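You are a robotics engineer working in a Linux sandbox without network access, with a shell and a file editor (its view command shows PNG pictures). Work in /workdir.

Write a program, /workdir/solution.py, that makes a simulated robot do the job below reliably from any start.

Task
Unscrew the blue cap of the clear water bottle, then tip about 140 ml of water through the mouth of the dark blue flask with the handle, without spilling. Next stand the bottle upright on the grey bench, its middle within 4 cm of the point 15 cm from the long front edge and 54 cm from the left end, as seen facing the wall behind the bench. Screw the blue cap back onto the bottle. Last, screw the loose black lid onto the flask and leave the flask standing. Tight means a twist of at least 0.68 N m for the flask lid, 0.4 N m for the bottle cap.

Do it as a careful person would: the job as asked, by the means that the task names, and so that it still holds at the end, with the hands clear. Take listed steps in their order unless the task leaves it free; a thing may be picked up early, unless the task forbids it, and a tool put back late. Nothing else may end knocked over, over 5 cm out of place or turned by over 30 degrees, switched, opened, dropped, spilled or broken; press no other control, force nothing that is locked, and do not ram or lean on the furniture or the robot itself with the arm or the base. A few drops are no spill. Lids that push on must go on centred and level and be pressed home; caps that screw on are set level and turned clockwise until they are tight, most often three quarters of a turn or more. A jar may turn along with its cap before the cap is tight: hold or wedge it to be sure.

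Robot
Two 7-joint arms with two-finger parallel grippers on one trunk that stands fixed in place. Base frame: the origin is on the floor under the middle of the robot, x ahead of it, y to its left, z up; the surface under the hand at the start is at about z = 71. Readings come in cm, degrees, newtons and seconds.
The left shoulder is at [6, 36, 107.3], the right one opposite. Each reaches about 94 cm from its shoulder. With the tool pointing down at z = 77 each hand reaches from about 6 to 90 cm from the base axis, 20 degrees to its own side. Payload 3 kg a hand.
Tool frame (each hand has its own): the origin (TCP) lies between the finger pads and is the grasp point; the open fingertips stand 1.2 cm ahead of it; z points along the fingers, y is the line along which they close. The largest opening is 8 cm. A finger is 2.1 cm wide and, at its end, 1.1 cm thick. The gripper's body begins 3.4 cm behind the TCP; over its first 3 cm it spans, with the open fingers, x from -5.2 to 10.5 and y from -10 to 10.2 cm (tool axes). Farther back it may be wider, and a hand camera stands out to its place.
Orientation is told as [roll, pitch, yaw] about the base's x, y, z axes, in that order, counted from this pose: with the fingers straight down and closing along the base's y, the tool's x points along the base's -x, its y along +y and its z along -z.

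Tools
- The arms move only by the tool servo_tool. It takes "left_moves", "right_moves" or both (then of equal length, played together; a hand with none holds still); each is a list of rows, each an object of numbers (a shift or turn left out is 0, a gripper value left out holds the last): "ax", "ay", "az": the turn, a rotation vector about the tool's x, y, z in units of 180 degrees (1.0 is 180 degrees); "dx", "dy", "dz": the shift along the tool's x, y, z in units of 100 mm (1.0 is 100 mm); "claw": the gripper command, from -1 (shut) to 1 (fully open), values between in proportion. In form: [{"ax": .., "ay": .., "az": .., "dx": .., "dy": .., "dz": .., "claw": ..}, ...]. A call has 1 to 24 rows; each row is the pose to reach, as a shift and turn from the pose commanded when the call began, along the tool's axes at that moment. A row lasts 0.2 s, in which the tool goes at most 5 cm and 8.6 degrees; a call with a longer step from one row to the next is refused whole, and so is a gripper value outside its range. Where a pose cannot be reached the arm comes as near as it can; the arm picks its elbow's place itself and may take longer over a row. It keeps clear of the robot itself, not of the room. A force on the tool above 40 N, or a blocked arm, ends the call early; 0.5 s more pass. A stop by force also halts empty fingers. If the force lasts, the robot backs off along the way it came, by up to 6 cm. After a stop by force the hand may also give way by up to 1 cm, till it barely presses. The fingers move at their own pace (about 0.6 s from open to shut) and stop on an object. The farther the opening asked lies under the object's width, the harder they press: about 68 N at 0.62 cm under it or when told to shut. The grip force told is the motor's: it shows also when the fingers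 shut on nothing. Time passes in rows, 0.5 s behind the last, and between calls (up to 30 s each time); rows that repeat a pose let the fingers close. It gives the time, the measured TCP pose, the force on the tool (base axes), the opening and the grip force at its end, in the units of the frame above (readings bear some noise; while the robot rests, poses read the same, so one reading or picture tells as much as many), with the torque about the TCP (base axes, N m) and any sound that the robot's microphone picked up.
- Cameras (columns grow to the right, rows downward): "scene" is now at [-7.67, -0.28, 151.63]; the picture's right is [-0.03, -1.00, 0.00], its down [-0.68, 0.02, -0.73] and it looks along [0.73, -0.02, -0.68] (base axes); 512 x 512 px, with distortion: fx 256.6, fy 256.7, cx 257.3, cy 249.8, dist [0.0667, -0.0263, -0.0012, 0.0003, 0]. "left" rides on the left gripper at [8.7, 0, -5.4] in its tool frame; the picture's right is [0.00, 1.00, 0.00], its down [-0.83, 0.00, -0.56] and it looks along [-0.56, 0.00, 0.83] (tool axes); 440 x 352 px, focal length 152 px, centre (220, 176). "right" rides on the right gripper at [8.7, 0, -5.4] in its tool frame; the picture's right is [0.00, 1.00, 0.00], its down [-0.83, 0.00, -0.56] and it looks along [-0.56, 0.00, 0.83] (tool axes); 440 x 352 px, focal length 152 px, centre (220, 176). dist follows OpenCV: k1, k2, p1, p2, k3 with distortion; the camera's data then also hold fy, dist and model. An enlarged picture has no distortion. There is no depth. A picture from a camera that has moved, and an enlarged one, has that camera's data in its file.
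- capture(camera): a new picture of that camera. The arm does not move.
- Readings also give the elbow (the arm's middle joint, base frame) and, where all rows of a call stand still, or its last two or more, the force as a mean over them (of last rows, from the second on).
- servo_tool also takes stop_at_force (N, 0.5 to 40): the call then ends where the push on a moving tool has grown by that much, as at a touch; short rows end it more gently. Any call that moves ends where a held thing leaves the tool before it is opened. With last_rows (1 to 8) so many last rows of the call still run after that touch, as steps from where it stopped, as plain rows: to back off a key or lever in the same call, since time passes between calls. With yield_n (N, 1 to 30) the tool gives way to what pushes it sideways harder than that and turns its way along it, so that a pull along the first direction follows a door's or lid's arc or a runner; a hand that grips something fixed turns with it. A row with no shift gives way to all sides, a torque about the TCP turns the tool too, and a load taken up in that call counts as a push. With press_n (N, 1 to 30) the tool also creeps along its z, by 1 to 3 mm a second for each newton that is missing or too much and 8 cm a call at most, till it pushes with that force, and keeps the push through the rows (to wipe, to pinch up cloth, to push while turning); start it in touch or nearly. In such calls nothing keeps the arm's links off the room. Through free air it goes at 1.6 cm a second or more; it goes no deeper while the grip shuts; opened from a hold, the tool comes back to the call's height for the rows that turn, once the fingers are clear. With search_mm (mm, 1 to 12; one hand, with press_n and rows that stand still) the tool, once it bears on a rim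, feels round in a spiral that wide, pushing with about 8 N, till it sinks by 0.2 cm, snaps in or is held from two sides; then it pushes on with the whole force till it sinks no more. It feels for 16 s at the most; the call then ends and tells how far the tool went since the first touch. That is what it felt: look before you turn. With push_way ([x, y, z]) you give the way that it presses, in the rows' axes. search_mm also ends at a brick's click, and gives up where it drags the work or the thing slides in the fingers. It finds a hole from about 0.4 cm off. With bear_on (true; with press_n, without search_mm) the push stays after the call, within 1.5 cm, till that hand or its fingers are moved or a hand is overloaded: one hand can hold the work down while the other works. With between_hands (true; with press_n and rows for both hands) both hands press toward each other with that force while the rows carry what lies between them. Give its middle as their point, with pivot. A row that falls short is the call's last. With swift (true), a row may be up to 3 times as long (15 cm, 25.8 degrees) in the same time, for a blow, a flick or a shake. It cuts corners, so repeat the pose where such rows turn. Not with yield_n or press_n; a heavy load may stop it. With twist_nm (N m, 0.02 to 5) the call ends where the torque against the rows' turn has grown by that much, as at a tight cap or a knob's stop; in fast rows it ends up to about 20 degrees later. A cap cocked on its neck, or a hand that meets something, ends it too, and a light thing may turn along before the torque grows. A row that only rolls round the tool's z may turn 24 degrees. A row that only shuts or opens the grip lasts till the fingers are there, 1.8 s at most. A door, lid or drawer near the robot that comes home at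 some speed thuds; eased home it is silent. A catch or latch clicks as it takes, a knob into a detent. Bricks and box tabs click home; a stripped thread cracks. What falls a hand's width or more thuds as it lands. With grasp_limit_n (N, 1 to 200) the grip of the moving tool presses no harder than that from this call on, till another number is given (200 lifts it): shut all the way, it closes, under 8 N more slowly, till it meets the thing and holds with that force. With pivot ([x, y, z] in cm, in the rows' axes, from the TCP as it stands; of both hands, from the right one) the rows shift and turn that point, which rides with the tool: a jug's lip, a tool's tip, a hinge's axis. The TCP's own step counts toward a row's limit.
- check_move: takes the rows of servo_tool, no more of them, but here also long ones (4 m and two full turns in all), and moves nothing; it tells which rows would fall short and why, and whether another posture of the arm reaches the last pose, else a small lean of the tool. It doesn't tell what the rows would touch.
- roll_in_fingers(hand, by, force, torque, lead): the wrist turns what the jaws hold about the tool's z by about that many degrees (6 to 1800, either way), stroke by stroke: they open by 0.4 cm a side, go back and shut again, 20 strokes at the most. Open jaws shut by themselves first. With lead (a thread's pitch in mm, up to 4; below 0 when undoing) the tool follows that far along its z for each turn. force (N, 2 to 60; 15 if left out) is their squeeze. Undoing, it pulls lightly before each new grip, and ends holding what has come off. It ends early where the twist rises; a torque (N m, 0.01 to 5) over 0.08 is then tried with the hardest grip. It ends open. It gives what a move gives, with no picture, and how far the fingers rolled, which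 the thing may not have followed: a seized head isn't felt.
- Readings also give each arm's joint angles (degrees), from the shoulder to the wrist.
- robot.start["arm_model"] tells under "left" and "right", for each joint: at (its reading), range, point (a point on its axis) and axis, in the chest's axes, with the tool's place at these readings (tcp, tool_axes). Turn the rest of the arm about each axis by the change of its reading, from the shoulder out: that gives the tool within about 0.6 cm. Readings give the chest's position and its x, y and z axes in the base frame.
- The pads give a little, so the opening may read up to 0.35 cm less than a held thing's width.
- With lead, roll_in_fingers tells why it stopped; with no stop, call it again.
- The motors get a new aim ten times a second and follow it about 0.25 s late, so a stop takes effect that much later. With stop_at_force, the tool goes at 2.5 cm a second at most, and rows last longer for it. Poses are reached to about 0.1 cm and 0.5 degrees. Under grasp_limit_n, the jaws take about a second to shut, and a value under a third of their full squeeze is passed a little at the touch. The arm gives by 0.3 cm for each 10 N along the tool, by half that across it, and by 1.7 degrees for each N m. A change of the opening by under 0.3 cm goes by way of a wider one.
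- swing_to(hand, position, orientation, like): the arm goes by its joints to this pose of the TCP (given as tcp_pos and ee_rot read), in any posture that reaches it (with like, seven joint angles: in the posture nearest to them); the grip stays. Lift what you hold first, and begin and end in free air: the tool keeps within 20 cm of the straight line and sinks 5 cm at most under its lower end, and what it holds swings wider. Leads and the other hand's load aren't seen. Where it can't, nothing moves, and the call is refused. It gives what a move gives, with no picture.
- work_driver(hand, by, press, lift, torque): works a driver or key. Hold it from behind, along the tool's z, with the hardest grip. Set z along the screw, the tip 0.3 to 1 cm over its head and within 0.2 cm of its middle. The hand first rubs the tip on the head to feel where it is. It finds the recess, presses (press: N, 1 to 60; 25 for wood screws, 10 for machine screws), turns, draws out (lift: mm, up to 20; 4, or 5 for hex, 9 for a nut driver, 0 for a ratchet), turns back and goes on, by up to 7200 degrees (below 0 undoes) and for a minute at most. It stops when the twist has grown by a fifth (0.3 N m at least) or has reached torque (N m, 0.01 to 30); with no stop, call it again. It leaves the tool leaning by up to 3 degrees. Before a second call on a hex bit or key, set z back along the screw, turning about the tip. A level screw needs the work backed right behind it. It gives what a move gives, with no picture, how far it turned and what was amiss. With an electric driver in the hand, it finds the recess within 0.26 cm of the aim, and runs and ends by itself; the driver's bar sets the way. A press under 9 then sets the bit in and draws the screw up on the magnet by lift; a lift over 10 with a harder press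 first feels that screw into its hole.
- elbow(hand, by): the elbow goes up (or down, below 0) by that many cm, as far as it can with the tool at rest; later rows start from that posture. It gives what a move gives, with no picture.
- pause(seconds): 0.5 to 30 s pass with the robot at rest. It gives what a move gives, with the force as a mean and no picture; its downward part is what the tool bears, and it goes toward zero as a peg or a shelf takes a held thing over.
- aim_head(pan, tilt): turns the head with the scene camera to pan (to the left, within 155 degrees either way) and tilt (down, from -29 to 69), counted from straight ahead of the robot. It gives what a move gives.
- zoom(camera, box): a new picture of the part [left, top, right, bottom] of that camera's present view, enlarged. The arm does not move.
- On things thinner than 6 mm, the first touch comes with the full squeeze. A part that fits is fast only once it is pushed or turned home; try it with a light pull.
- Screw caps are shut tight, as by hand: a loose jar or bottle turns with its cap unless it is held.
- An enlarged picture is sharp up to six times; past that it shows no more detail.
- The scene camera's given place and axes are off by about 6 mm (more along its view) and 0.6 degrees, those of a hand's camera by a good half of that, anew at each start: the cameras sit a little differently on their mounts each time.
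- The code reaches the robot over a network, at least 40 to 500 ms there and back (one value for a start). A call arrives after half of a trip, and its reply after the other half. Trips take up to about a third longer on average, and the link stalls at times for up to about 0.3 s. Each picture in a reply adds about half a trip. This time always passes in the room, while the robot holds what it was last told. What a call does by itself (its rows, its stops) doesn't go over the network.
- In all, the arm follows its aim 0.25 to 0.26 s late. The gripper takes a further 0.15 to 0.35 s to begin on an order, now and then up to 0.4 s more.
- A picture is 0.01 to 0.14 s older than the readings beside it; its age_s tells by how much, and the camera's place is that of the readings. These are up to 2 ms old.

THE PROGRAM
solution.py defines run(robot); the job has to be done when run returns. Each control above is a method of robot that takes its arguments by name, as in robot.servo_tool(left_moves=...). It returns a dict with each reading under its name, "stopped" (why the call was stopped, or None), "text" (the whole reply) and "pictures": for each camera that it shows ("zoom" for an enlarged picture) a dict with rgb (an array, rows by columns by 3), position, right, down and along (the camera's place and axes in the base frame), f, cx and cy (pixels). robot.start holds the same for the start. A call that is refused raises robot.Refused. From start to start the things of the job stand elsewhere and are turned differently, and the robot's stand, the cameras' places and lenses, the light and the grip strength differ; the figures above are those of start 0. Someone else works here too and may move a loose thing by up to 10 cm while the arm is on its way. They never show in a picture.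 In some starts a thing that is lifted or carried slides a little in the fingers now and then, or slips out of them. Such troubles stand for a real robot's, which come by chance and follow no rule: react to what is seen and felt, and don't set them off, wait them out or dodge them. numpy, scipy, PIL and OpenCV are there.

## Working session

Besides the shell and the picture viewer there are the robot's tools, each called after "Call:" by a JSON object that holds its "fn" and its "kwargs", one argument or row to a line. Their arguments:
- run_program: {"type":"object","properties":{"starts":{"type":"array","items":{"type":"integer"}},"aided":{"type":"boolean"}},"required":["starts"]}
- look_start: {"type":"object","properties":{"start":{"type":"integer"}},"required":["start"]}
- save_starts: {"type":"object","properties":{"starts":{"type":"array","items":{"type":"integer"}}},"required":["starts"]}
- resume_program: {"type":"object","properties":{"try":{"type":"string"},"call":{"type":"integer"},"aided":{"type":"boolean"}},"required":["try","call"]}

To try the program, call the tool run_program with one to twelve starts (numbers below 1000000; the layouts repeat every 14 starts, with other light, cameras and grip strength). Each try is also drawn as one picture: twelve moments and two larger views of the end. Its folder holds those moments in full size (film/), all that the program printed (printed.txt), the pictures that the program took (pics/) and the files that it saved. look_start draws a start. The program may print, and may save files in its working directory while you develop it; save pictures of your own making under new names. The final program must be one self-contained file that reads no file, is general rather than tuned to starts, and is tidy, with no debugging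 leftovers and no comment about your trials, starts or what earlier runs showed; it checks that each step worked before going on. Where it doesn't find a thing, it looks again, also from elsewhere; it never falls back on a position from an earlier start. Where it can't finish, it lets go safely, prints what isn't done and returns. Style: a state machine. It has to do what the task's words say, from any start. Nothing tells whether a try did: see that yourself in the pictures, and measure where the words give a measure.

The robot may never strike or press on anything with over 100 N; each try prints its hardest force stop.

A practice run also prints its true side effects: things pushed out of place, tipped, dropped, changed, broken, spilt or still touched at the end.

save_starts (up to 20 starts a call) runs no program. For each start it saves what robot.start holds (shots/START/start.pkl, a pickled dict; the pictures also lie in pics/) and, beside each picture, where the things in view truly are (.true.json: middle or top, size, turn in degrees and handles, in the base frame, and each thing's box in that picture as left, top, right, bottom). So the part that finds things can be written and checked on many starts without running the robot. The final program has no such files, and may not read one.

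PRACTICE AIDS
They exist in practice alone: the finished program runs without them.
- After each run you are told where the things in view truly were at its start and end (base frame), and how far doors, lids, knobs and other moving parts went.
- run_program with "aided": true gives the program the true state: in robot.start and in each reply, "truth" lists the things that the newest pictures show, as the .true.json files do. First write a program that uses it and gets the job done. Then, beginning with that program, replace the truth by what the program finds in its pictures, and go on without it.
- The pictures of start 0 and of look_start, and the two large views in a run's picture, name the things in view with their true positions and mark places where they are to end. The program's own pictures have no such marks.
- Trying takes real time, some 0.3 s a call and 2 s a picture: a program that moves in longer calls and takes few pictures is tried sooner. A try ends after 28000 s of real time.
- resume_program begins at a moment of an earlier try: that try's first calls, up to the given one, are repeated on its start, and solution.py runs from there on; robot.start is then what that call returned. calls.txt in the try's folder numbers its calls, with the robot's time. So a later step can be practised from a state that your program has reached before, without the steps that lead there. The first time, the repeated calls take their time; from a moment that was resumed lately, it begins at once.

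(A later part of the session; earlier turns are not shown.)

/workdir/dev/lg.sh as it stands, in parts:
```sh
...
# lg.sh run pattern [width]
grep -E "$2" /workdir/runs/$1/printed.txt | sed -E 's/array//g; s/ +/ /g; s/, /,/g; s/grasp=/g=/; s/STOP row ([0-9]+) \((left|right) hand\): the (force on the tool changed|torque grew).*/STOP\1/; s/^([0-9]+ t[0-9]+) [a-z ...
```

```bash
cd /workdir && sed -n 50,108p runs/009_start106/printed.txt | sed -E 's/array//g; s/ +/ /g; s/, /,/g' | cut -c1-200
```

```text
 49 see flask (([60.64,10.47,88.03]),1.0,'tilt 0.0') true [60.67 10.46 88. ] yaw -170.0 tilt 0 ERR [-0.03 0.01 0.03]
50 t89 move_flask>reach_down R n4 stop_=8 [60.63,10.43,87.16] yaw 31 lean 0.2 F [0.3,-0.3,-0.4] Tz 0.01 gap 8.0 0.1 
51 t90 move_flask>reach_down R n3 stop_=8 [60.68,10.54,87.06] yaw 30 lean 0.5 F [0.0,0.4,0.8] Tz -0.02 gap 8.0 0.2 
52 t92 move_flask>reach_down R n1 grasp=40.0 [60.73,10.47,87.09] yaw 30 lean 0.3 F [0.14,-0.02,0.03] Tz -0.02 gap 6.61 36.1 
53 t93 move_flask R n3 [60.71,10.54,87.96] yaw 30 lean 0.3 F [0.4,1.0,-2.1] Tz 0.03 gap 6.61 35.6 
54 t96 move_flask R n12 [53.68,3.6,87.86] yaw 109 lean 0.4 F [0.1,0.1,-2.8] Tz -0.02 gap 6.61 35.7 
55 t98 move_flask R n8 stop_=4 [53.7,3.55,87.1] yaw 109 lean 0.4 F [0.6,-0.1,-2.5] Tz -0.01 gap 6.61 35.1 STOP row 6 (right hand): the force on the tool changed by as much as was asked; the 
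56 t100 move_flask>free_right R n1 [53.7,3.56,87.12] yaw 109 lean 0.3 F [0.07,-0.01,-0.79] Tz 0.03 gap 8.02 0.2 
57 t102 move_flask>free_right R n5 [53.81,3.6,99.43] yaw 109 lean 0.4 F [0.0,-0.5,0.9] Tz 0.04 gap 8.02 0.0 
 58 see flask (([53.82,3.4 ,88.08]),1.0,'tilt 0.0') true [53.74 3.5 88. ] yaw -91.0 tilt 0 ERR [ 0.08 -0.1 0.08]
59 t104 take_bottle>watch R n6 [56.2,18.32,105.29] yaw 110 lean 0.2 F [-0.2,-0.6,0.9] Tz -0.03 gap 8.02 0.0 
 60 see bottle (([54.26,24.97,94.37]),1.0,'tilt 0.0') true [54.2 25. 94.3] yaw 8.0 tilt 0 ERR [ 0.06 -0.03 0.07]
61 t109 take_bottle>reach_in L n19 [52.2,30.7,107.98] az -70 tilt 0.2 F [0.1,0.4,0.0] Tz 0.04 gap 7.99 0.1 
 62 see bottle (([54.26,24.98,94.36]),1.0,'tilt 0.0') true [54.2 25. 94.3] yaw 8.0 tilt 0 ERR [ 0.06 -0.02 0.06]
63 t112 take_bottle>reach_in L n9 [50.61,35.12,80.95] az -70 tilt 0.1 F [-0.5,-0.8,0.1] Tz 0.03 gap 7.99 0.1 
 64 see bottle (([54.27,24.93,94.42]),1.0,'tilt 0.0') true [54.2 25. 94.3] yaw 8.0 tilt 0 ERR [ 0.07 -0.07 0.12]
65 t116 take_bottle>reach_in L n5 stop_=8 [52.4,30.18,81.08] az -70 tilt 0.1 F [-0.5,-0.5,0.6] Tz 0.02 gap 7.99 0.0 
 66 see bottle (([54.25,24.98,94.36]),1.0,'tilt 0.0') true [54.2 25. 94.3] yaw 8.0 tilt 0 ERR [ 0.05 -0.02 0.06]
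67 t119 take_bottle>reach_in L n5 stop_=8 [54.12,25.21,80.98] az -70 tilt 0.3 F [0.4,-0.9,-0.7] Tz 0.0 gap 7.99 0.1 
 68 see bottle (([54.25,24.99,94.35]),1.0,'tilt 0.0') true [54.2 25. 94.3] yaw 8.0 tilt 0 ERR [ 0.05 -0.01 0.05]
69 t122 take_bottle>reach_in L n1 grasp=30.0 [54.11,25.22,81.0] az -70 tilt 0.3 F [0.17,0.18,0.07] Tz -0.02 gap 5.99 27.0 
 70 see bottle (([54.23,25.07,94.29]),0.97,'tilt 0.0') true [54.2 25. 94.3] yaw 8.0 tilt 0 ERR [ 0.03 0.07 -0.01]
 least_lean 20
71 t124 unscrew_cap R n1 [56.22,18.32,105.25] yaw 110 lean 0.2 F [-0.11,0.07,-0.14] Tz 0.03 gap 5.49 0.1 
72 t130 unscrew_cap>reach_down R n21 [54.19,25.11,101.32] yaw -18 lean 20.0 F [0.8,-0.2,-0.2] Tz -0.01 gap 5.49 0.1 
 73 see bottle (([54.32,25.06,94.34]),1.0,'tilt 0.0') true [54.2 25. 94.3] yaw 8.0 tilt 0 ERR [0.12 0.06 0.04]
74 t133 unscrew_cap>reach_down R n5 stop_=8 [54.37,24.91,96.82] yaw -18 lean 20.1 F [-0.3,0.5,0.9] Tz -0.02 gap 5.49 0.1 
 75 see bottle (([54.35,25.05,94.33]),1.0,'tilt 0.0') true [54.2 25. 94.3] yaw 8.0 tilt 0 ERR [0.15 0.05 0.03]
76 t135 unscrew_cap>reach_down R n4 stop_=8 [54.31,25.19,94.26] yaw -19 lean 20.1 F [0.2,-0.7,1.1] Tz -0.01 gap 5.49 0.0 
77 t137 unscrew_cap>reach_down R n3 stop_=8 [54.25,25.09,94.16] yaw -18 lean 20.0 F [-0.1,-0.1,0.5] Tz -0.02 gap 5.49 0.0 
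78 t138 unscrew_cap>reach_down R n1 grasp=200.0 [54.26,25.06,94.17] yaw -18 lean 20.0 F [-0.37,-0.75,0.21] Tz 0.0 gap 3.14 60.0 
79 t142 unscrew_cap R n18 [54.35,24.97,94.31] yaw 122 lean 20.2 F [-4.3,0.7,2.0] Tz 0.01 gap 3.14 59.6 
80 t145 unscrew_cap>grip_anew R n1 [54.26,24.98,94.32] yaw 122 lean 20.1 F [-0.43,-0.06,0.0] Tz 0.01 gap 4.6 0.0 
81 t149 unscrew_cap>grip_anew R n18 [54.66,25.1,94.3] yaw -19 lean 20.0 F [-0.7,-0.4,0.2] Tz 0.01 gap 4.6 0.0 
82 t150 unscrew_cap>grip_anew R n3 [54.36,25.08,94.29] yaw -18 lean 20.4 F [-0.7,-0.3,-0.4] Tz -0.01 gap 4.6 0.1 
83 t153 unscrew_cap>grip_anew R n1 grasp=200.0 [54.28,25.06,94.26] yaw -18 lean 20.4 F [-0.31,-0.2,0.11] Tz 0.02 gap 3.13 60.2 
84 t157 unscrew_cap R n18 [54.33,25.09,94.46] yaw 122 lean 20.7 F [-2.3,0.8,2.1] Tz 0.02 gap 3.13 59.9 
85 t158 unscrew_cap>grip_anew R n1 [54.47,25.02,94.35] yaw 122 lean 20.7 F [-1.16,-0.03,0.67] Tz -0.01 gap 4.64 0.0 
86 t163 unscrew_cap>grip_anew R n18 [54.21,24.99,94.45] yaw -19 lean 20.7 F [0.4,0.4,-0.2] Tz 0.01 gap 4.64 0.1 
87 t164 unscrew_cap>grip_anew R n3 [54.31,25.07,94.33] yaw -18 lean 20.1 F [0.0,0.5,-0.1] Tz -0.01 gap 4.64 0.1 
88 t166 unscrew_cap>grip_anew R n1 grasp=200.0 [54.33,25.04,94.33] yaw -18 lean 20.1 F [0.0,0.05,0.15] Tz 0.0 gap 3.11 60.1 
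89 t168 unscrew_cap R n7 [54.24,25.06,94.35] yaw 32 lean 20.4 F [0.2,0.1,0.2] Tz -0.01 gap 3.11 60.1 
90 t171 unscrew_cap R n8 stop_=6 [54.38,25.07,96.56] yaw 32 lean 20.3 F [-0.2,1.1,-0.8] Tz -0.01 gap 3.11 60.0 
91 t172 unscrew_cap R n4 [54.36,25.1,101.49] yaw 32 lean 20.3 F [0.9,0.0,0.5] Tz 0.0 gap 3.11 60.1 
 92 see open bottle (([54.59,25.29,92.15]),1.0,'tilt 0.2') true [54.2 25. 92.5] yaw 7.0 tilt 0 ERR [ 0.39 0.29 -0.35]
93 t175 pour L n3 [54.11,25.28,84.09] az -70 tilt 0.2 F [0.2,0.8,0.5] Tz -0.03 gap 5.96 27.0 
94 t177 pour R n3 [54.38,25.07,102.52] yaw 32 lean 20.3 F [-0.7,0.9,0.7] Tz -0.01 gap 3.11 59.5 
95 t179 pour R n7 [57.06,5.71,104.18] yaw 35 lean 0.1 F [1.0,-0.1,-0.1] Tz -0.01 gap 3.11 60.3 
96 t196 pour>weigh L n0 secon=16 [54.11,25.28,84.09] az -70 tilt 0.2 F [-0.07,0.15,0.03] Tz 0.01 gap 5.97 27.0 
 97 see flask (([53.83,3.4 ,88.11]),1.0,'tilt 0.0') true [53.74 3.5 88. ] yaw -91.0 tilt 0 ERR [ 0.09 -0.1 0.11]
98 t199 pour L n11 [66.81,12.58,84.35] az -55 tilt 0.3 F [-0.2,-0.1,-2.7] Tz -0.03 gap 5.97 26.4 
99 t203 pour>tilt_to L n13 [66.22,12.19,88.08] az -55 tilt 54.5 F [-0.4,-0.3,-2.4] Tz 0.03 gap 5.96 27.3 
 100 see flask (([53.83,3.41,88.11]),1.0,'tilt 0.0') true [53.74 3.5 88. ] yaw -91.0 tilt 0 ERR [ 0.1 -0.09 0.11]
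 101 see open bottle (([60.95,8.3 ,92.63]),0.98,'tilt 54.5') true [67.4 12.8 97.2] yaw 10.0 tilt 55 ERR [-6.45 -4.5 -4.57]
102 t207 pour>tilt_to L n6 [61.98,9.46,90.41] az -55 tilt 70.1 F [0.0,-0.7,-2.0] Tz 0.0 gap 5.96 27.5 
 103 see flask (([53.82,3.41,88.12]),0.92,'tilt 0.0') true [53.74 3.5 88. ] yaw -91.0 tilt 0 ERR [ 0.09 -0.09 0.12]
 104 see open bottle (([55.82,4.9 ,92.83]),1.0,'tilt 70.1') true [63.3 10.2 99.9] yaw -3.0 tilt 70 ERR [-7.48 -5.3 -7.07]
105 t210 pour>let_run>tilt_to L n7 [62.05,9.19,90.94] az -55 tilt 84.2 F [-0.4,0.7,-3.0] Tz 0.0 gap 5.96 27.7 
 106 see open bottle (([55.43,4.35,91.47]),0.8,'tilt 84.2') true [ 63.4 9.9 100.8] yaw -35.0 tilt 84 ERR [-7.97 -5.55 -9.33]
```

View /workdir/runs/009_start106/film.png

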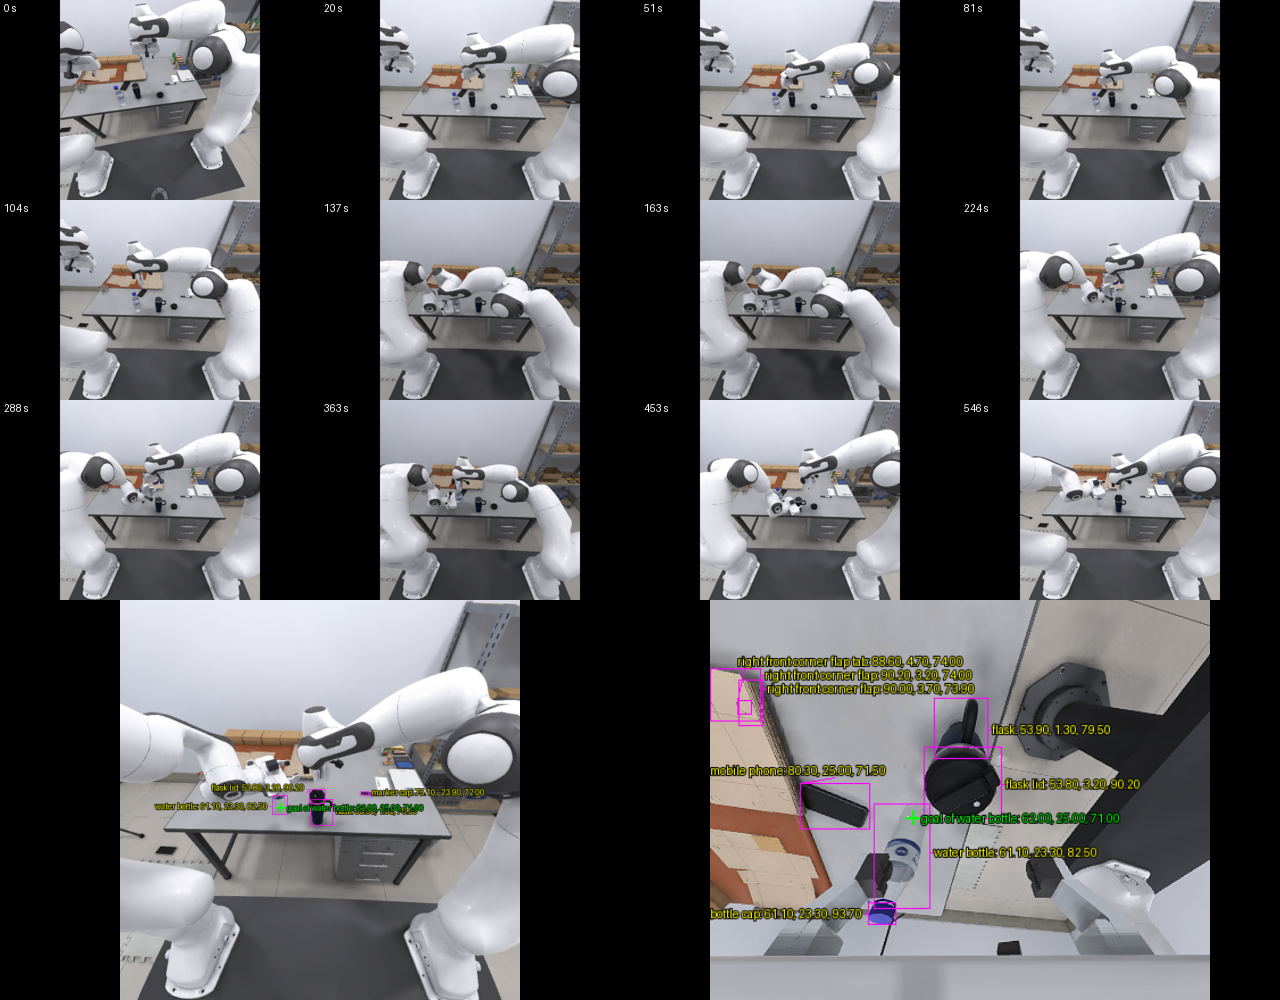

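```bash
cd /workdir && sed -n 70,146p runs/009_start100/printed.txt | sed -E 's/array//g; s/ +/ /g; s/, /,/g; s/true \[.*ERR/ERR/; s/STOP row ([0-9]+).*/STOP\1/; s/^([0-9]+ t[0-9]+) [a-z_>]*>([a-z_]+) /\1 \2 /' | cut -c1-150
```

```text
70 t116 unscrew_cap R n4 [51.08,18.78,101.77] yaw 21 lean 0.2 F [0.6,0.4,-0.4] Tz 0.01 gap 3.13 62.7 
 71 see open bottle (([51.62,18.91,92.16]),1.0,'tilt 0.4') ERR [ 0.22 0.01 -0.34]
72 t120 pour L n3 [51.29,18.85,84.02] az -70 tilt 0.3 F [0.2,0.4,-2.8] Tz -0.01 gap 5.91 28.9 
73 t121 pour R n3 [51.23,18.78,102.46] yaw 21 lean 0.1 F [-0.1,-0.5,-0.5] Tz 0.01 gap 3.13 63.5 
74 t123 pour R n7 [52.17,0.47,103.86] yaw 35 lean 0.4 F [0.6,0.0,0.2] Tz 0.0 gap 3.13 63.0 
75 t140 weigh L n0 secon=16 [51.27,18.92,83.97] az -70 tilt 0.4 F [-0.05,0.01,-2.56] Tz -0.03 gap 5.91 29.5 
 76 see flask (([48.99,-1.71,88.22]),1.0,'tilt 0.0') ERR [-0.02 -0.1 0.22]
77 t143 pour L n10 [62.05,7.72,84.57] az -55 tilt 0.3 F [0.2,-0.2,-1.6] Tz 0.02 gap 5.91 29.3 
78 t146 tilt_to L n13 [61.48,7.39,88.27] az -55 tilt 55.1 F [0.6,-0.6,-2.1] Tz 0.02 gap 5.91 29.0 
 79 see flask (([48.99,-1.71,88.21]),1.0,'tilt 0.0') ERR [-0.02 -0.1 0.21]
 80 see open bottle (([54.17,1.99,94.39]),1.0,'tilt 55.1') ERR [-6.43 -4.51 -4.71]
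81 t149 tilt_to L n5 [59.67,5.91,89.51] az -55 tilt 70.0 F [-0.2,-0.4,-0.9] Tz -0.02 gap 5.91 29.7 
 82 see flask NONE true [49.01 -1.6 88. ] yaw -93.0 tilt 0
Trying "pour" anew: the bottle and the flask were not seen in line.
83 t153 tilt_to L n17 [62.42,7.86,84.83] az -55 tilt 0.2 F [-0.8,0.4,-2.8] Tz -0.02 gap 5.91 28.8 
84 t154 pour R n3 [52.27,0.76,104.43] yaw 35 lean 0.2 F [0.5,-0.7,0.5] Tz 0.04 gap 3.13 63.1 
 85 see flask (([49.01,-1.69,88.21]),1.0,'tilt 0.0') ERR [-0. -0.09 0.21]
86 t156 pour L n3 [62.44,7.87,84.71] az -55 tilt 0.2 F [0.5,0.2,-3.0] Tz -0.05 gap 5.91 29.8 
87 t159 tilt_to L n13 [61.53,7.49,88.95] az -55 tilt 54.9 F [-1.0,-0.5,-3.4] Tz 0.0 gap 5.91 29.2 
 88 see flask (([49.01,-1.69,88.22]),1.0,'tilt 0.0') ERR [-0. -0.09 0.22]
 89 see open bottle (([54.77,2.42,94.76]),0.98,'tilt 54.9') ERR [-6.53 -4.68 -4.54]
90 t162 tilt_to L n6 [59.07,5.36,89.57] az -55 tilt 70.0 F [-0.3,0.1,-2.9] Tz 0.07 gap 5.91 30.2 
 91 see flask NONE true [49.01 -1.6 88. ] yaw -93.0 tilt 0
Trying "pour" anew: the bottle and the flask were not seen in line.
92 t166 tilt_to L n17 [62.27,8.04,85.52] az -55 tilt 0.4 F [0.1,0.1,-2.9] Tz -0.02 gap 5.91 28.9 
93 t168 pour R n3 [52.33,0.46,104.24] yaw 35 lean 0.2 F [-0.4,-0.7,-0.4] Tz 0.0 gap 3.13 63.1 
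 94 see flask (([49. ,-1.69,88.19]),1.0,'tilt 0.0') ERR [-0.01 -0.09 0.19]
95 t169 pour L n3 [62.24,7.95,85.39] az -55 tilt 0.1 F [0.0,0.3,-2.3] Tz 0.01 gap 5.91 29.3 
96 t173 tilt_to L n13 [61.09,7.1,89.1] az -55 tilt 54.7 F [-0.2,-0.2,-2.9] Tz 0.0 gap 5.91 29.7 
 97 see flask (([48.99,-1.69,88.19]),1.0,'tilt 0.0') ERR [-0.02 -0.08 0.19]
 98 see open bottle (([54.31,2.1 ,94.88]),0.97,'tilt 54.7') ERR [-6.49 -4.6 -4.52]
99 t177 tilt_to L n6 [58.94,5.6,89.85] az -55 tilt 69.9 F [0.9,0.9,-1.8] Tz -0.08 gap 5.91 29.2 
 100 see flask (([48.99,-1.67,88.2 ]),0.94,'tilt 0.0') ERR [-0.02 -0.06 0.2 ]
 101 see open bottle (([51.09,-0.29,92.98]),1.0,'tilt 69.9') ERR [-7.51 -5.29 -7.02]
102 t180 tilt_to L n7 [58.86,5.52,90.78] az -55 tilt 83.2 F [-0.4,1.2,-2.9] Tz 0.02 gap 5.91 29.2 
 103 see open bottle (([50.48,-0.63,91.77]),0.9,'tilt 83.2') ERR [-8.02 -5.63 -9.13]
104 t186 tilt_to L n20 [58.91,5.55,91.42] az -55 tilt 89.3 F [-0.04,-0.02,-2.32] Tz 0.0 gap 5.91 29.5 
 105 see open bottle (([50.44,-0.7 ,91.4 ]),0.77,'tilt 89.3') ERR [ -8.16 -5.8 -10. ]
106 t192 tilt_to L n18 [58.87,5.56,91.65] az -55 tilt 90.9 F [-0.09,-0.01,-2.01] Tz -0.01 gap 5.91 29.4 
 107 see open bottle (([50.36,-0.7 ,91.41]),0.72,'tilt 90.9') ERR [ -8.14 -5.8 -10.29]
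108 t198 tilt_to L n18 [58.96,5.56,91.89] az -55 tilt 93.2 F [0.08,0.06,-1.49] Tz 0.0 gap 5.9 29.4 
 109 see open bottle (([50.4 ,-0.62,91.24]),0.73,'tilt 93.2') ERR [ -8.2 -5.72 -10.66]
110 t204 tilt_to L n17 [58.95,5.52,92.11] az -54 tilt 94.3 F [-0.06,0.08,-1.13] Tz 0.01 gap 5.9 28.6 
111 t207 tilt_to L n8 [59.09,5.72,90.12] az -55 tilt 78.6 F [0.1,-0.1,-1.9] Tz 0.01 gap 5.9 28.5 
112 t215 weigh L n0 secon=8 [59.08,5.71,90.11] az -55 tilt 78.1 F [-0.15,0.01,-1.01] Tz -0.01 gap 5.9 28.5 
113 t220 tilt_to L n18 [62.37,7.79,85.11] az -55 tilt 0.1 F [0.8,-0.1,-0.1] Tz -0.03 gap 5.9 28.9 
Poured about 158 ml.
114 t222 stand_bottle L n9 [57.61,19.47,84.92] az -70 tilt 0.3 F [-0.4,-0.8,-0.6] Tz -0.02 gap 5.9 28.6 
115 t224 stand_bottle L n4 stop_=5 [57.56,19.49,83.52] az -70 tilt 0.3 F [0.1,-0.9,-0.7] Tz 0.03 gap 5.9 28.6 
116 t226 stand_bottle L n18 stop_=4 [57.54,19.62,82.31] az -70 tilt 0.3 F [-0.8,-0.6,0.5] Tz -0.01 gap 5.9 28.7 STOP7
117 t227 stand_bottle L n1 [57.53,19.62,82.3] az -70 tilt 0.3 F [-0.14,0.07,0.02] Tz 0.01 gap 8.03 0.0 
118 t229 watch R n6 [55.97,17.74,102.46] yaw 47 lean 0.3 F [0.6,1.1,0.1] Tz 0.01 gap 3.13 63.1 
 119 see open bottle (([57.69,19.3 ,92.51]),1.0,'tilt 0.0') ERR [0.09 0. 0.01]
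120 t230 stand_bottle L n3 stop_=8 [57.52,19.61,80.94] az -70 tilt 0.3 F [0.0,-1.0,0.6] Tz 0.02 gap 8.03 0.0 
121 t233 stand_bottle L n1 grasp=30.0 [57.53,19.61,80.96] az -70 tilt 0.3 F [0.0,-0.16,-0.07] Tz 0.02 gap 5.94 25.6 
 122 see open bottle (([57.89,19.49,92.1 ]),1.0,'tilt 0.0') ERR [ 0.29 0.19 -0.4 ]
123 t237 set_on R n13 [57.12,18.86,101.79] yaw 141 lean 0.3 F [-0.3,0.0,-0.2] Tz 0.02 gap 3.13 62.6 
124 t240 set_on R n12 [58.1,19.59,101.1] yaw 227 lean 0.4 F [0.5,0.0,0.0] Tz 0.01 gap 3.13 62.9 
 125 see open bottle (([57.28,19.01,92.03]),0.8,'tilt 0.0') ERR [-0.32 -0.29 -0.47]
 126 see cap (([ 58.06,19.62,101.3 ]),1.0,'tilt 1.6') ERR [-0.14 -0.08 0. ]
127 t242 set_on R n5 [57.3,18.94,95.61] yaw 227 lean 1.5 F [-0.3,0.0,-0.3] Tz -0.04 gap 3.13 63.0 
 128 see cap (([57.28,19.01,95.87]),1.0,'tilt 1.0') ERR [-0.12 0.01 0.07]
129 t244 set_on R n3 [57.31,18.94,95.18] yaw 227 lean 1.4 F [-1.0,-0.8,3.9] Tz 0.0 gap 3.13 63.1 
130 t245 set_on R n10 stop_=4 [57.33,18.96,95.19] yaw 227 lean 1.5 F [0.2,-1.3,1.3] Tz -0.03 gap 3.13 62.9 STOP4
131 t252 set_on R n3 press=6 searc=4 [57.6,19.17,94.43] yaw 227 lean 0.6 F [-0.1,-0.31,5.16] Tz -0.01 gap 3.13 63.4 STOP3
Trying "set_cap" anew: the cap does not sit on its thread.
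132 t254 set_on R n4 [57.52,19.31,99.55] yaw 227 lean 0.6 F [0.6,-0.3,-0.1] Tz -0.02 gap 3.13 63.4 
133 t255 set_on R n3 [57.36,18.83,100.94] yaw 227 lean 0.2 F [-0.1,1.2,0.2] Tz -0.01 gap 3.13 63.0 
 134 see open bottle (([57.31,19.02,91.97]),0.77,'tilt 0.0') ERR [-0.39 -0.28 -0.53]
 135 see cap (([ 57.3,18.9,101.1]),1.0,'tilt 2.3') ERR [-0.1 0. -0. ]
136 t258 set_on R n5 [57.28,19.05,95.54] yaw 227 lean 1.3 F [-1.0,0.1,0.3] Tz -0.01 gap 3.13 63.3 
 137 see cap (([57.27,19.11,95.75]),1.0,'tilt 0.6') ERR [-0.13 -0.09 0.05]
138 t259 set_on R n3 [57.42,18.96,95.17] yaw 227 lean 1.6 F [-0.1,1.1,2.2] Tz 0.01 gap 3.13 62.9 
139 t261 set_on R n10 stop_=4 [57.41,18.99,95.17] yaw 227 lean 1.7 F [-0.3,0.8,-0.7] Tz -0.02 gap 3.13 62.7 STOP4
140 t268 set_on R n3 press=6 searc=4 [57.54,19.33,94.44] yaw 227 lean 0.8 F [-0.17,-0.38,5.17] Tz 0.03 gap 3.13 62.8 STOP3
Trying "set_cap" anew: the cap does not sit on its thread.
141 t269 set_on R n4 [57.6,19.19,99.66] yaw 227 lean 0.8 F [0.2,0.0,0.2] Tz 0.02 gap 3.13 62.8 
```

```bash
cd /workdir && sed -n 215,270p runs/009_start106/printed.txt | sed -E 's/array//g; s/ +/ /g; s/, /,/g; s/STOP row ([0-9]+).*/STOP\1/; s/^([0-9]+ t[0-9]+) [a-z_>]*>([a-z_]+) /\1 \2 /' | cut -c1-190
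```

```text
210 t472 reach_down R n6 stop_=8 [58.97,-13.01,77.55] yaw 153 lean 0.2 F [-0.3,-0.2,-0.1] Tz 0.01 gap 8.0 0.1 
 211 see lid (([ 58.99,-12.97,71.05]),0.82,'tilt 0.0') true [ 59. -12.9 71. ] yaw -90.0 tilt 0 ERR [-0.01 -0.07 0.05]
212 t475 reach_down R n5 stop_=8 [58.95,-12.9,73.08] yaw 153 lean 0.2 F [0.6,-0.4,0.0] Tz 0.01 gap 8.0 0.1 
213 t476 reach_down R n3 stop_=8 [58.94,-13.01,73.13] yaw 154 lean 0.2 F [0.0,0.0,0.0] Tz 0.02 gap 8.0 0.1 
214 t478 reach_down R n1 grasp=60.0 [58.94,-13.0,73.13] yaw 154 lean 0.2 F [0.01,-0.09,0.25] Tz 0.0 gap 7.04 59.9 
 215 see lid (([ 59.28,-13.1 ,71.33]),0.55,'tilt 2.9') true [ 58.9 -13. 71.1] yaw -89.0 tilt 0 ERR [ 0.38 -0.1 0.23]
216 t482 set_on R n8 [58.77,-13.17,99.44] yaw 154 lean 0.2 F [-0.2,-0.8,-0.2] Tz 0.0 gap 7.04 60.2 
217 t485 set_on R n11 [54.08,3.41,104.08] yaw 219 lean 0.2 F [0.0,-0.2,-0.1] Tz -0.01 gap 6.82 58.4 
 218 see flask (([53.84,3.46,88.07]),1.0,'tilt 0.0') true [53.74 3.5 88. ] yaw -91.0 tilt 0 ERR [ 0.1 -0.04 0.07]
 219 see lid (([ 53.92,3.17,102.01]),0.62,'tilt 1.2') true [ 54. 3.3 102.1] yaw -20.0 tilt 5 ERR [-0.08 -0.13 -0.09]
220 t490 set_on R n8 [54.12,3.66,92.15] yaw 220 lean 1.0 F [0.6,-0.5,-0.6] Tz -0.02 gap 6.82 58.7 
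 221 see lid NONE true [54. 3.6 90.2] yaw -20.0 tilt 4
222 t492 set_on R n3 [53.83,3.65,91.7] yaw 220 lean 1.2 F [-0.2,-0.1,-0.9] Tz 0.02 gap 6.82 58.3 
223 t495 set_on R n10 stop_=4 [53.99,3.69,90.27] yaw 219 lean 0.9 F [1.1,0.4,0.9] Tz -0.03 gap 6.82 58.8 STOP9
224 t496 screw_down R n1 grasp=200.0 [53.89,3.69,90.27] yaw 219 lean 0.9 F [0.11,-0.44,-0.08] Tz -0.01 gap 6.82 58.8 
225 t500 screw_down R n14 press=6 twist=0.2 [54.08,3.28,90.23] yaw 79 lean 0.6 F [1.2,-1.4,5.8] Tz 0.06 gap 6.82 58.8 
226 t502 screw_down R n13 press=6 twist=0.2 [53.76,3.48,90.41] yaw 20 lean 1.4 F [-0.6,0.4,0.2] Tz -0.04 gap 6.82 60.0 STOP8
227 t503 screw_down R n1 [53.77,3.46,90.4] yaw 16 lean 1.4 F [0.7,-1.0,1.4] Tz 0.04 gap 6.82 59.2 
228 t504 screw_down R n1 [53.77,3.49,90.4] yaw 12 lean 1.3 F [-0.9,1.5,0.5] Tz 0.03 gap 6.82 58.9 
229 t505 screw_down R n1 [53.77,3.51,90.4] yaw 8 lean 1.3 F [-0.1,-0.3,-0.3] Tz 0.06 gap 6.82 59.6 
230 t506 screw_down R n1 [53.78,3.51,90.39] yaw 4 lean 1.2 F [-0.6,-0.4,1.7] Tz 0.0 gap 6.82 59.3 
231 t507 screw_down R n1 [53.78,3.52,90.39] yaw 0 lean 1.2 F [-0.7,0.0,-0.6] Tz -0.04 gap 6.82 60.1 
232 t508 screw_down R n1 [53.81,3.58,90.38] yaw -4 lean 1.0 F [-0.1,-1.7,-1.7] Tz 0.07 gap 6.82 59.0 
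233 t509 screw_down R n1 [53.8,3.52,90.36] yaw -8 lean 1.3 F [-0.6,0.3,-0.1] Tz 0.04 gap 6.82 59.2 
234 t510 screw_down R n1 [53.83,3.52,90.35] yaw -12 lean 1.3 F [-1.4,0.4,-1.6] Tz 0.09 gap 6.82 59.1 
235 t511 screw_down R n1 [53.81,3.57,90.35] yaw -16 lean 1.2 F [0.1,0.3,-3.6] Tz 0.1 gap 6.82 59.2 
236 t512 screw_down R n1 [53.84,3.57,90.35] yaw -20 lean 1.2 F [-1.5,0.0,-2.6] Tz 0.06 gap 6.82 59.8 
237 t513 screw_down R n1 [53.84,3.59,90.35] yaw -24 lean 1.2 F [-1.5,-0.6,-2.0] Tz 0.05 gap 6.82 58.8 
238 t514 screw_down R n1 [53.83,3.56,90.34] yaw -28 lean 1.3 F [-1.4,-0.1,1.2] Tz 0.05 gap 6.82 59.3 
239 t515 screw_down R n1 [53.85,3.55,90.33] yaw -32 lean 1.3 F [-2.5,-1.2,1.7] Tz 0.07 gap 6.82 59.1 
240 t516 screw_down R n1 [53.85,3.58,90.33] yaw -36 lean 1.2 F [-1.4,-0.5,-3.3] Tz 0.07 gap 6.82 59.4 
241 t517 screw_down R n1 [53.85,3.61,90.33] yaw -40 lean 1.2 F [-1.1,-1.5,0.5] Tz 0.08 gap 6.82 59.0 
242 t518 screw_down R n1 [53.86,3.54,90.32] yaw -44 lean 1.3 F [-1.0,0.8,-0.2] Tz 0.09 gap 6.82 59.4 
243 t519 screw_down R n1 [53.83,3.51,90.3] yaw -48 lean 1.5 F [0.2,1.1,-1.6] Tz -0.02 gap 6.82 59.4 
244 t520 screw_down R n1 [53.87,3.59,90.3] yaw -52 lean 1.2 F [1.7,-1.1,-3.2] Tz 0.06 gap 6.82 58.8 
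245 t522 grip_anew R n1 [53.89,3.53,90.41] yaw -52 lean 0.9 F [0.03,-0.24,-0.75] Tz 0.03 gap 8.01 0.0 
246 t524 grip_anew R n10 [53.79,3.43,90.34] yaw 130 lean 0.9 F [-0.1,0.7,0.0] Tz -0.01 gap 8.01 0.1 
247 t526 grip_anew R n3 [53.93,3.44,90.22] yaw 129 lean 0.1 F [0.0,0.2,-1.0] Tz 0.03 gap 8.01 0.0 
248 t528 grip_anew R n1 grasp=200.0 [53.9,3.41,90.22] yaw 129 lean 0.2 F [-0.74,-1.11,0.22] Tz 0.01 gap 6.98 60.3 
249 t529 screw_down R n1 [53.88,3.4,90.21] yaw 125 lean 0.3 F [-1.6,-0.5,-0.5] Tz 0.05 gap 6.98 60.1 
250 t530 screw_down R n1 [53.91,3.43,90.21] yaw 122 lean 0.2 F [-1.9,-2.2,0.4] Tz 0.05 gap 6.98 60.1 
251 t531 screw_down R n1 [53.93,3.44,90.21] yaw 117 lean 0.2 F [-3.0,-2.6,1.4] Tz 0.06 gap 6.98 59.9 
252 t532 screw_down R n1 [53.9,3.43,90.2] yaw 113 lean 0.3 F [-2.3,-1.2,0.1] Tz 0.02 gap 6.98 59.9 
253 t533 screw_down R n1 [53.88,3.47,90.2] yaw 110 lean 0.4 F [-1.9,-2.8,0.7] Tz 0.04 gap 6.98 59.6 
254 t534 screw_down R n1 [53.87,3.45,90.19] yaw 105 lean 0.4 F [-1.4,-2.8,0.3] Tz 0.07 gap 6.98 60.0 
255 t535 screw_down R n1 [53.87,3.45,90.19] yaw 101 lean 0.4 F [-1.3,-2.4,0.3] Tz 0.07 gap 6.98 59.2 
256 t536 screw_down R n1 [53.94,3.49,90.32] yaw 101 lean 0.4 F [-0.56,-0.6,-0.56] Tz 0.01 gap 8.03 0.0 
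257 t538 screw_down R n4 [53.99,3.48,97.14] yaw 101 lean 0.4 F [-0.1,-0.7,1.0] Tz 0.03 gap 8.03 0.1 
 258 see lid (([53.91,3.55,88.4 ]),0.87,'tilt 0.0') true [53.8 3.4 88.4] yaw 42.0 tilt 1 ERR [ 0.11 0.15 -0. ]
Giving up: the lid does not get tight.
259 t540 free_right R n3 [53.94,3.41,99.52] yaw 101 lean 0.4 F [0.2,-0.4,-0.4] Tz 0.0 gap 8.03 0.1 
260 t541 free_left L n1 [53.7,3.7,83.45] az -60 tilt 179.8 F [0.01,-0.27,-0.23] Tz 0.03 gap 7.98 0.1 
261 t544 free_left L n7 [48.68,12.63,83.37] az -60 tilt 179.8 F [0.5,-1.0,0.6] Tz 0.02 gap 7.98 0.1 
262 t546 free_left L n8 [48.65,12.56,108.1] az -60 tilt 179.8 F [0.0,-0.1,0.6] Tz 0.01 gap 7.98 0.0 
Not done: pour the water; screw the lid onto the flask.
real 2150
```

```bash
cd /workdir && sed -n 40,66p runs/009_start103/printed.txt | sed -E 's/array//g; s/ +/ /g; s/, /,/g; s/STOP row ([0-9]+).*/STOP\1/; s/^([0-9]+ t[0-9]+) [a-z_>]*>([a-z_]+) /\1 \2 /' | cut -c1-330; echo; sed -n 184,196p runs/009_start102/printed.txt | sed -E 's/array//g; s/ +/ /g; s/, /,/g; s/^([0-9]+ t[0-9]+) [a-z_>]*>([a-z_]+) /\1 \2 /' | cut -c1-260; grep -h -o "would [a-z ]*\|fell short[a-z :]*" runs/009*/printed.txt | sort | uniq -c
```

```text
41 t58 free_right R n1 [67.94,-1.87,87.2] yaw 58 lean 14.9 F [-0.13,0.19,-0.54] Tz -0.02 gap 8.0 0.0 
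42 t60 free_right R n5 [68.01,-1.97,99.36] yaw 58 lean 14.9 F [0.7,0.4,0.8] Tz -0.04 gap 8.0 0.0 
 43 see flask (([68.02,-1.77,88.06]),1.0,'tilt 0.0') true [68.12 -1.61 88. ] yaw -96.0 tilt 0 ERR [-0.1 -0.16 0.06]
44 t63 watch R n11 [65.95,10.98,105.47] yaw 110 lean 0.4 F [0.0,-0.5,-0.9] Tz 0.0 gap 8.0 0.1 
 45 see bottle (([66.23,20.39,94.49]),1.0,'tilt 0.0') true [66.4 20.5 94.3] yaw -18.0 tilt 0 ERR [-0.17 -0.11 0.19]
46 t68 reach_in L n19 [64.22,25.94,107.98] az -70 tilt 0.3 F [0.5,0.1,-0.1] Tz -0.02 gap 8.0 0.1 
 47 see bottle (([66.22,20.43,94.42]),1.0,'tilt 0.0') true [66.4 20.5 94.3] yaw -18.0 tilt 0 ERR [-0.18 -0.07 0.12]
48 t70 reach_in L n9 [62.58,30.91,80.94] az -70 tilt 0.3 F [0.2,0.9,0.3] Tz 0.01 gap 8.0 0.0 
 49 see bottle (([66.22,20.4 ,94.44]),1.0,'tilt 0.0') true [66.4 20.5 94.3] yaw -18.0 tilt 0 ERR [-0.18 -0.1 0.14]
50 t73 reach_in L n5 stop_=8 [64.31,25.53,81.1] az -70 tilt 0.2 F [0.4,0.4,0.0] Tz -0.01 gap 8.0 0.2 
 51 see bottle (([66.21,20.39,94.48]),1.0,'tilt 0.0') true [66.4 20.5 94.3] yaw -18.0 tilt 0 ERR [-0.19 -0.11 0.18]
52 t76 reach_in L n5 stop_=8 [66.11,20.66,81.0] az -70 tilt 0.2 F [-0.4,-0.9,0.4] Tz -0.03 gap 8.0 0.1 
 53 see bottle (([66.21,20.35,94.53]),1.0,'tilt 0.0') true [66.4 20.5 94.3] yaw -18.0 tilt 0 ERR [-0.19 -0.15 0.23]
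54 t78 reach_in L n1 grasp=30.0 [66.12,20.67,81.02] az -70 tilt 0.2 F [0.06,-0.17,0.08] Tz 0.01 gap 6.08 23.3 
 55 see bottle (([66.02,20.35,94.49]),1.0,'tilt 0.0') true [66.2 20.4 94.3] yaw -18.0 tilt 0 ERR [-0.18 -0.05 0.19]
 least_lean 48
56 t81 unscrew_cap R n1 [65.92,10.99,105.5] yaw 110 lean 0.4 F [-0.16,0.19,-0.09] Tz 0.0 gap 5.54 0.0 
57 t84 reach_down R n13 [66.05,15.62,103.45] yaw 42 lean 24.3 F [1.0,0.4,-1.1] Tz 0.03 gap 5.54 0.0 
58 t87 reach_down R n13 [66.01,20.13,101.51] yaw -24 lean 46.9 F [-0.7,0.8,1.4] Tz 0.0 gap 5.54 0.1 right hand out of reach,approached as far as the arm can: row 13 (row 13: the arm would meet the other arm; short by 0.2 cm and 3.0 degrees)
 59 see bottle (([66.07,20.48,94.35]),1.0,'tilt 0.0') true [66.2 20.4 94.4] yaw -18.0 tilt 0 ERR [-0.13 0.08 -0.05]
60 t88 reach_down R n5 stop_=8 [65.98,20.15,101.34] yaw -24 lean 46.9 F [0.3,0.0,-0.8] Tz 0.0 gap 5.54 0.1 right hand out of reach,approached as far as the arm can: row 1 (row 1: the arm would meet the other arm; short by 0.3 cm and 0.0 degrees)
 61 see bottle (([66.1 ,20.47,94.35]),1.0,'tilt 0.0') true [66.2 20.4 94.3] yaw -18.0 tilt 0 ERR [-0.1 0.07 0.05]
62 t89 reach_down R n6 stop_=8 [65.98,20.15,101.36] yaw -24 lean 46.9 F [-0.5,-0.6,-0.2] Tz 0.05 gap 5.54 0.1 right hand out of reach,approached as far as the arm can: row 1 (row 1: the arm would meet the other arm; short by 0.6 cm and 0.0 degrees)
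63 t90 reach_down R n4 stop_=8 [65.98,20.15,101.36] yaw -24 lean 46.9 F [0.0,0.3,-0.1] Tz -0.01 gap 5.54 0.1 right hand out of reach,approached as far as the arm can: row 1 (row 1: the arm would meet the other arm; short by 1.2 cm and 1.0 degrees)
64 t91 reach_down R n1 grasp=200.0 [65.98,20.15,101.36] yaw -24 lean 46.9 F [0.11,0.2,0.07] Tz 0.02 gap 0.0 49.8 
Trying "unscrew_cap" anew: the right hand missed the cap.
65 t93 free_right R n1 [65.98,20.15,101.35] yaw -24 lean 46.9 F [0.09,-0.19,-0.15] Tz -0.02 gap 7.99 0.1 

181 t326 screw_down R n1 [44.17,3.84,90.16] yaw 11 lean 0.3 F [0.2,1.3,0.3] Tz 0.99 gap 6.8 68.4 
182 t327 screw_down R n1 [44.16,3.84,90.16] yaw 9 lean 0.3 F [-0.13,0.01,-0.06] Tz 0.04 gap 8.0 0.2 
183 t329 screw_down R n4 [44.0,3.83,97.16] yaw 9 lean 0.3 F [0.2,-0.3,0.3] Tz 0.0 gap 8.0 0.1 
 184 see lid (([44.38,3.92,88.24]),0.88,'tilt 0.0') true [44.1 3.9 88.1] yaw 3.0 tilt 0 ERR [0.28 0.02 0.14]
185 t330 free_right R n3 [44.16,3.88,99.35] yaw 9 lean 0.3 F [1.0,-0.1,0.0] Tz 0.0 gap 8.0 0.1 
186 t332 free_left L n1 [44.06,4.11,83.7] az -65 tilt 179.8 F [-0.25,0.28,-0.05] Tz -0.03 gap 8.01 0.0 
187 t334 free_left L n7 [39.92,13.38,83.8] az -65 tilt 179.8 F [0.5,-0.1,-0.4] Tz -0.02 gap 8.01 0.0 
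188 t336 free_left L n8 [39.95,13.86,107.16] az -65 tilt 178.6 F [0.3,-0.4,0.0] Tz 0.01 gap 8.01 0.1 STOP row 8 (right hand): the force on the tool passed its limit at 40 N (the reading
Trying "inspect" anew: stopped in row 8 (right hand): the force on the tool passed its limit at 40 N (the readings are from after the stop); the commanded pose is now the measured one.
189 t337 free_left L n3 [40.09,13.88,107.98] az -65 tilt 178.7 F [-0.6,0.1,-0.1] Tz 0.0 gap 8.01 0.2 
190 t339 watch R n8 [46.14,6.07,100.26] yaw 19 lean 2.7 F [1.6,-2.7,1.0] Tz -0.04 gap 8.0 0.1 STOP row 4 (right hand): the force on the tool passed its limit at 63 N (the reading
Trying "inspect" anew: stopped in row 4 (right hand): the force on the tool passed its limit at 63 N (the readings are from after the stop) (hand on the other arm); the commanded pose is now the measured one.
191 t340 watch R n7 [47.86,7.9,100.61] yaw 28 lean 3.0 F [2.5,-3.6,-1.6] Tz -0.21 gap 8.0 0.1 STOP row 4 (right hand): the force on the tool passed its limit at 62 N (the reading
     24 would meet the other arm
```

```bash
cd /workdir/dev && cat kin.py mock1.py
```

```text
import numpy as np, pickle, json
from scipy.spatial.transform import Rotation as Rot
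from scipy.optimize import least_squares
def unit(v):
    v=np.asarray(v,float); return v/np.linalg.norm(v)
def rot(axis,deg):
    x,y,z=unit(axis); a=np.radians(deg); K=np.array([[0,-z,y],[z,0,-x],[-y,x,0]])
    return np.eye(3)+np.sin(a)*K+(1-np.cos(a))*K@K
DOWN=np.diag([-1.,1,-1])
class Arm:
    def __init__(s,start,side):
        m=start['arm_model'][side]
        A=np.array(start['chest axes']).T; c=np.array(start['chest position'])
        s.at=np.array(m['at']); s.rng=np.array(m['range'])
        s.pt=np.array(m['point'])@A.T+c; s.ax=np.array(m['axis'])@A.T
        s.tcp=A@np.array(m['tcp'])+c; s.R=Rot.from_matrix(A@np.array(m['tool_axes']).T).as_matrix()
    def fk(s,q):
        R=np.eye(3); t=np.zeros(3); pts=[]; axs=[]
        for p,a,d in zip(s.pt,s.ax,np.asarray(q)-s.at):
            pts.append(R@p+t); axs.append(R@a)
            r=rot(a,d); t=t+R@(p-r@p); R=R@r
        return R@s.tcp+t,R@s.R,np.array(pts),np.array(axs)
    def ik(s,p,R,q0,it=60,centre=0.0):
        q=np.array(q0,float); mid=s.rng.mean(1); half=(s.rng[:,1]-s.rng[:,0])/2
        for k in range(it):
            P,Q,pts,axs=s.fk(q)
            e=np.r_[(p-P)/30,Rot.from_matrix(R@Q.T).as_rotvec()]
            J=np.vstack([np.cross(axs,P-pts).T/30,axs.T])
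            Ji=J.T@np.linalg.inv(J@J.T+1e-4*np.eye(6))
            d=Ji@e
            if centre and k<it-8:
                g=-((q-mid)/half)**5
                d+=centre*(np.eye(7)-Ji@J)@g
            n=np.abs(d).max()
            if n>0.3: d*=0.3/n
            q=np.clip(q+np.degrees(d),s.rng[:,0]+1,s.rng[:,1]-1)
            if n<1e-5: break
        P,Q,pts,axs=s.fk(q)
        return q,np.linalg.norm(p-P),np.degrees(np.linalg.norm(Rot.from_matrix(R@Q.T).as_rotvec()))
    def margin(s,q): return np.minimum(q-s.rng[:,0],s.rng[:,1]-q)
def side(az,up=True):
    z=np.array([np.cos(np.radians(az)),np.sin(np.radians(az)),0]); x=np.array([0,0,1. if up else -1.])
    return np.column_stack([x,np.cross(z,x),z])
def load(i): return pickle.load(open(f'/workdir/shots/{i}/start.pkl','rb'))
def truth(i):
    al={}
    for c in ('scene','left','right'):
        for x in json.load(open(f'/workdir/shots/{i}/pics/000_{c}.true.json'))['things']: al[x['name']]=x
    return al
import sys,os,numpy as np,kin,types
from scipy.spatial.transform import Rotation as Rot
G={}; exec(''.join(open(f).read() for f in ('p0_head.py','p1_vision.py','p2_hand.py','p3_job.py')),G)
UP=G['UP']; heading=G['heading']; np.set_printoptions(precision=1,suppress=True,legacy='1.25')
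class Mock:
    class Refused(Exception): pass
    def __init__(s,i,moves=()):
        s.start=kin.load(i); T=kin.truth(i); s.front=f=np.array(T['bench front']['top']); t=T['flask']
        b=np.array(T['water bottle']['centre']); F=np.array(t['centre'])-2.1*heading(t['yaw']); F[2]=88
        s.o=dict(bottle=[b+10*UP,np.eye(3)],cap=[b+11.85*UP,np.eye(3)],flask=[F,G['rot'](UP,t['yaw'])],lid=[f+[-1,-21.9,0],np.eye(3)])
        s.t=0; s.arm={h:kin.Arm(s.start,h) for h in('left','right')}; s.q={h:s.arm[h].at.copy() for h in s.arm}
        s.gap={h:8. for h in s.arm}; s.held={h:None for h in s.arm}; s.turn=dict(cap=270.,lid=-1.); s.ml=250; s.notes=set(); s.moves=list(moves); s.minm=99
    def note(s,k,*a):
        if k not in s.notes: s.notes.add(k); print('   MOCK',k,*a)
    def reply(s,**k):
        r=dict(stopped=None,text='time_s',time_s=round(s.t,1),pictures={})
        for h in s.arm:
            p,R,_,_=s.arm[h].fk(s.q[h]); r[h+'_tcp_pos']=list(map(float,np.round(p,2))); r[h+'_ee_rot']=Rot.from_matrix(R@kin.DOWN).as_euler('xyz',degrees=True).round(1)
            w=0.15+s.ml*.00981 if s.held[h]=='bottle' else 0
            r[h+'_ft_force']=r[h+'_mean force']=[0,0,-w]; r[h+'_finger_gap']=s.gap[h]; r[h+'_grip_force']=30 if s.held[h] else 0; r[h+'_joint angles']=s.q[h]
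            r[h+'_ft_torque']=[0,0,max(0,s.turn.get(s.held[h],0)-250)*0.03]
        r.update(k); return r
    def aim_head(s,**k): return s.reply()
    def pause(s,seconds): s.t+=seconds; return s.reply()
    def capture(s,camera): s.t+=.25; return s.reply(pictures={camera:s.start['pictures'][camera]})
    def servo_tool(s,left_moves=None,right_moves=None,**k):
        h='left' if left_moves else 'right'; rows=left_moves or right_moves; assert 1<=len(rows)<=24
        p0,R0,_,_=s.arm[h].fk(s.q[h]); pp,Rp=p0,R0; stop=None; n=s.held[h]
        for r in rows:
            p=p0+R0@[r.get(a,0)*10 for a in('dx','dy','dz')]; R=R0@Rot.from_rotvec([r.get(a,0)*np.pi for a in('ax','ay','az')]).as_matrix()
            w=np.degrees(Rot.from_matrix(Rp.T@R).as_rotvec())
            if np.linalg.norm(p-pp)>5 or np.linalg.norm(w)>(24 if np.hypot(*w[:2])<0.5 else 8.6): raise s.Refused('long row %s %s'%(p-pp,w))
            s.q[h],e,a=s.arm[h].ik(p,R,s.q[h],it=14,centre=0.1); s.t+=.2
            if e>0.3 or a>1: s.note(('short',h,s.state),p,round(e,1),round(a,1),s.q[h].round())
            D=R@Rp.T
            for m in ([n] if n else [])+(['cap'] if n=='bottle' and s.turn['cap']>=0 else []):
                s.o[m]=[p+D@(s.o[m][0]-pp),D@s.o[m][1]]
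            pp,Rp=p,R
            for m,rad,top in (('bottle',3.25,1.85),('flask',3.25,0)):
                if m not in s.held.values() or s.held[h]!=m:
                    B=G['HAND_BALLS']; G['HAND_BALLS']=B[2:]; c=G['clearance'](p,R,[(s.o[m][0]+top*UP,rad if h=='left' or m=='flask' else 1.7)]); G['HAND_BALLS']=B
                    if c<-0.2 and s.o[m][1][2,2]>.99: s.note(('hit',h,m,s.state),p,round(c,1))
            if n in s.turn:
                seat=s.o['bottle' if n=='cap' else 'flask'][0]; d=s.o[n][0]-seat
                if np.hypot(*d[:2])<.3 and d[2]<(2.25 if n=='cap' else .5) or s.turn[n]>=0:
                    s.turn[n]=max(s.turn[n],0)-np.degrees(Rot.from_matrix(D).as_rotvec()[2])-1e-3
                    if 'stop_at_force' in k and (s.turn[n]>0 or d[2]<(2.15 if n=='cap' else .4)): stop='force'; break
                    if 'twist_nm' in k and s.turn[n]>255: stop='twist'; break
            if n in('bottle','flask') and 'stop_at_force' in k and s.o[n][0][2]<(92.5 if n=='bottle' else 88): stop='force'; break
            if n=='bottle' and s.turn['cap']<0:
                s.ml=min(s.ml,250-22*(np.degrees(np.arccos(min(1,s.o[n][1][2,2])))-87.5))
            for mv in list(s.moves):
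                if mv[0]==s.state and np.linalg.norm(s.o[mv[1]][0]-p)<20:
                    s.moves.remove(mv)
                    for m in [mv[1]]+(['cap'] if mv[1]=='bottle' else []): s.o[m][0]=s.o[m][0]+[*mv[2],0]
        if 'claw' in rows[-1]:
            s.gap[h]=(rows[-1]['claw']+1)*4; s.held[h]=None; s.t+=.8
            if s.gap[h]<1:
                c=[m for m in(('cap','lid','flask') if h=='right' else ('bottle','flask')) if np.linalg.norm((s.o[m][0]-p)*[1,1,.3 if h=='right' else 0])<1]
                s.held[h]=c[0] if c else None; s.gap[h]=dict(cap=3.1,lid=6.8,flask=6.5,bottle=6.2).get(s.held[h],0)
        s.t+=0.8
        return s.reply(stopped=stop)
def go(i,moves=()):
    M=Mock(i,moves)
    def look(rig,cam,point,radius):
        M.t+=.7; return types.SimpleNamespace(position=np.array([-8,0,151.]) if cam=='scene' else rig.hands[cam].camera()[0],point=point,radius=radius)
    def bf(view,shape,guesses,**o):
        n={G['RIM']:'flask',G['LID']:'lid',G['CAP']:'cap',G['CAPPED']:'cap',G['RING']:'bottle'}[shape]; p,R=M.o[n]
        return G['Fit'](p,R[:,2],1) if np.linalg.norm(p-view.point)<view.radius else None
    G['Rig'].look=look; G['search']=lambda *a:[]; G['best_fit']=bf; G['mount_error']=lambda v,p:(np.zeros(6),p[0],1)
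    G['handle_bearing']=lambda v,m:G['bearing'](M.o['flask'][1][:,0]); G['bench_corner']=lambda v,p:(M.front+[-13,70,0],0.)
    job=G['Job'](M); seq=[]
    def named(f):
        def g(): M.state=f.__name__; seq.append('%s@%d'%(f.__name__,M.t)); return f()
        g.__name__=f.__name__; return g
    for n in 'survey calibrate move_flask take_bottle unscrew_cap pour stand_bottle fetch_cap set_cap screw_cap hold_flask take_lid set_lid screw_lid inspect'.split():
        if hasattr(job,n): setattr(job,n,named(getattr(job,n)))
    print('== start',i,moves); job.run(); print('  ',' '.join(seq),'end',int(M.t))
if __name__=='__main__':
    for a in sys.argv[1:]: go(int(a))
```

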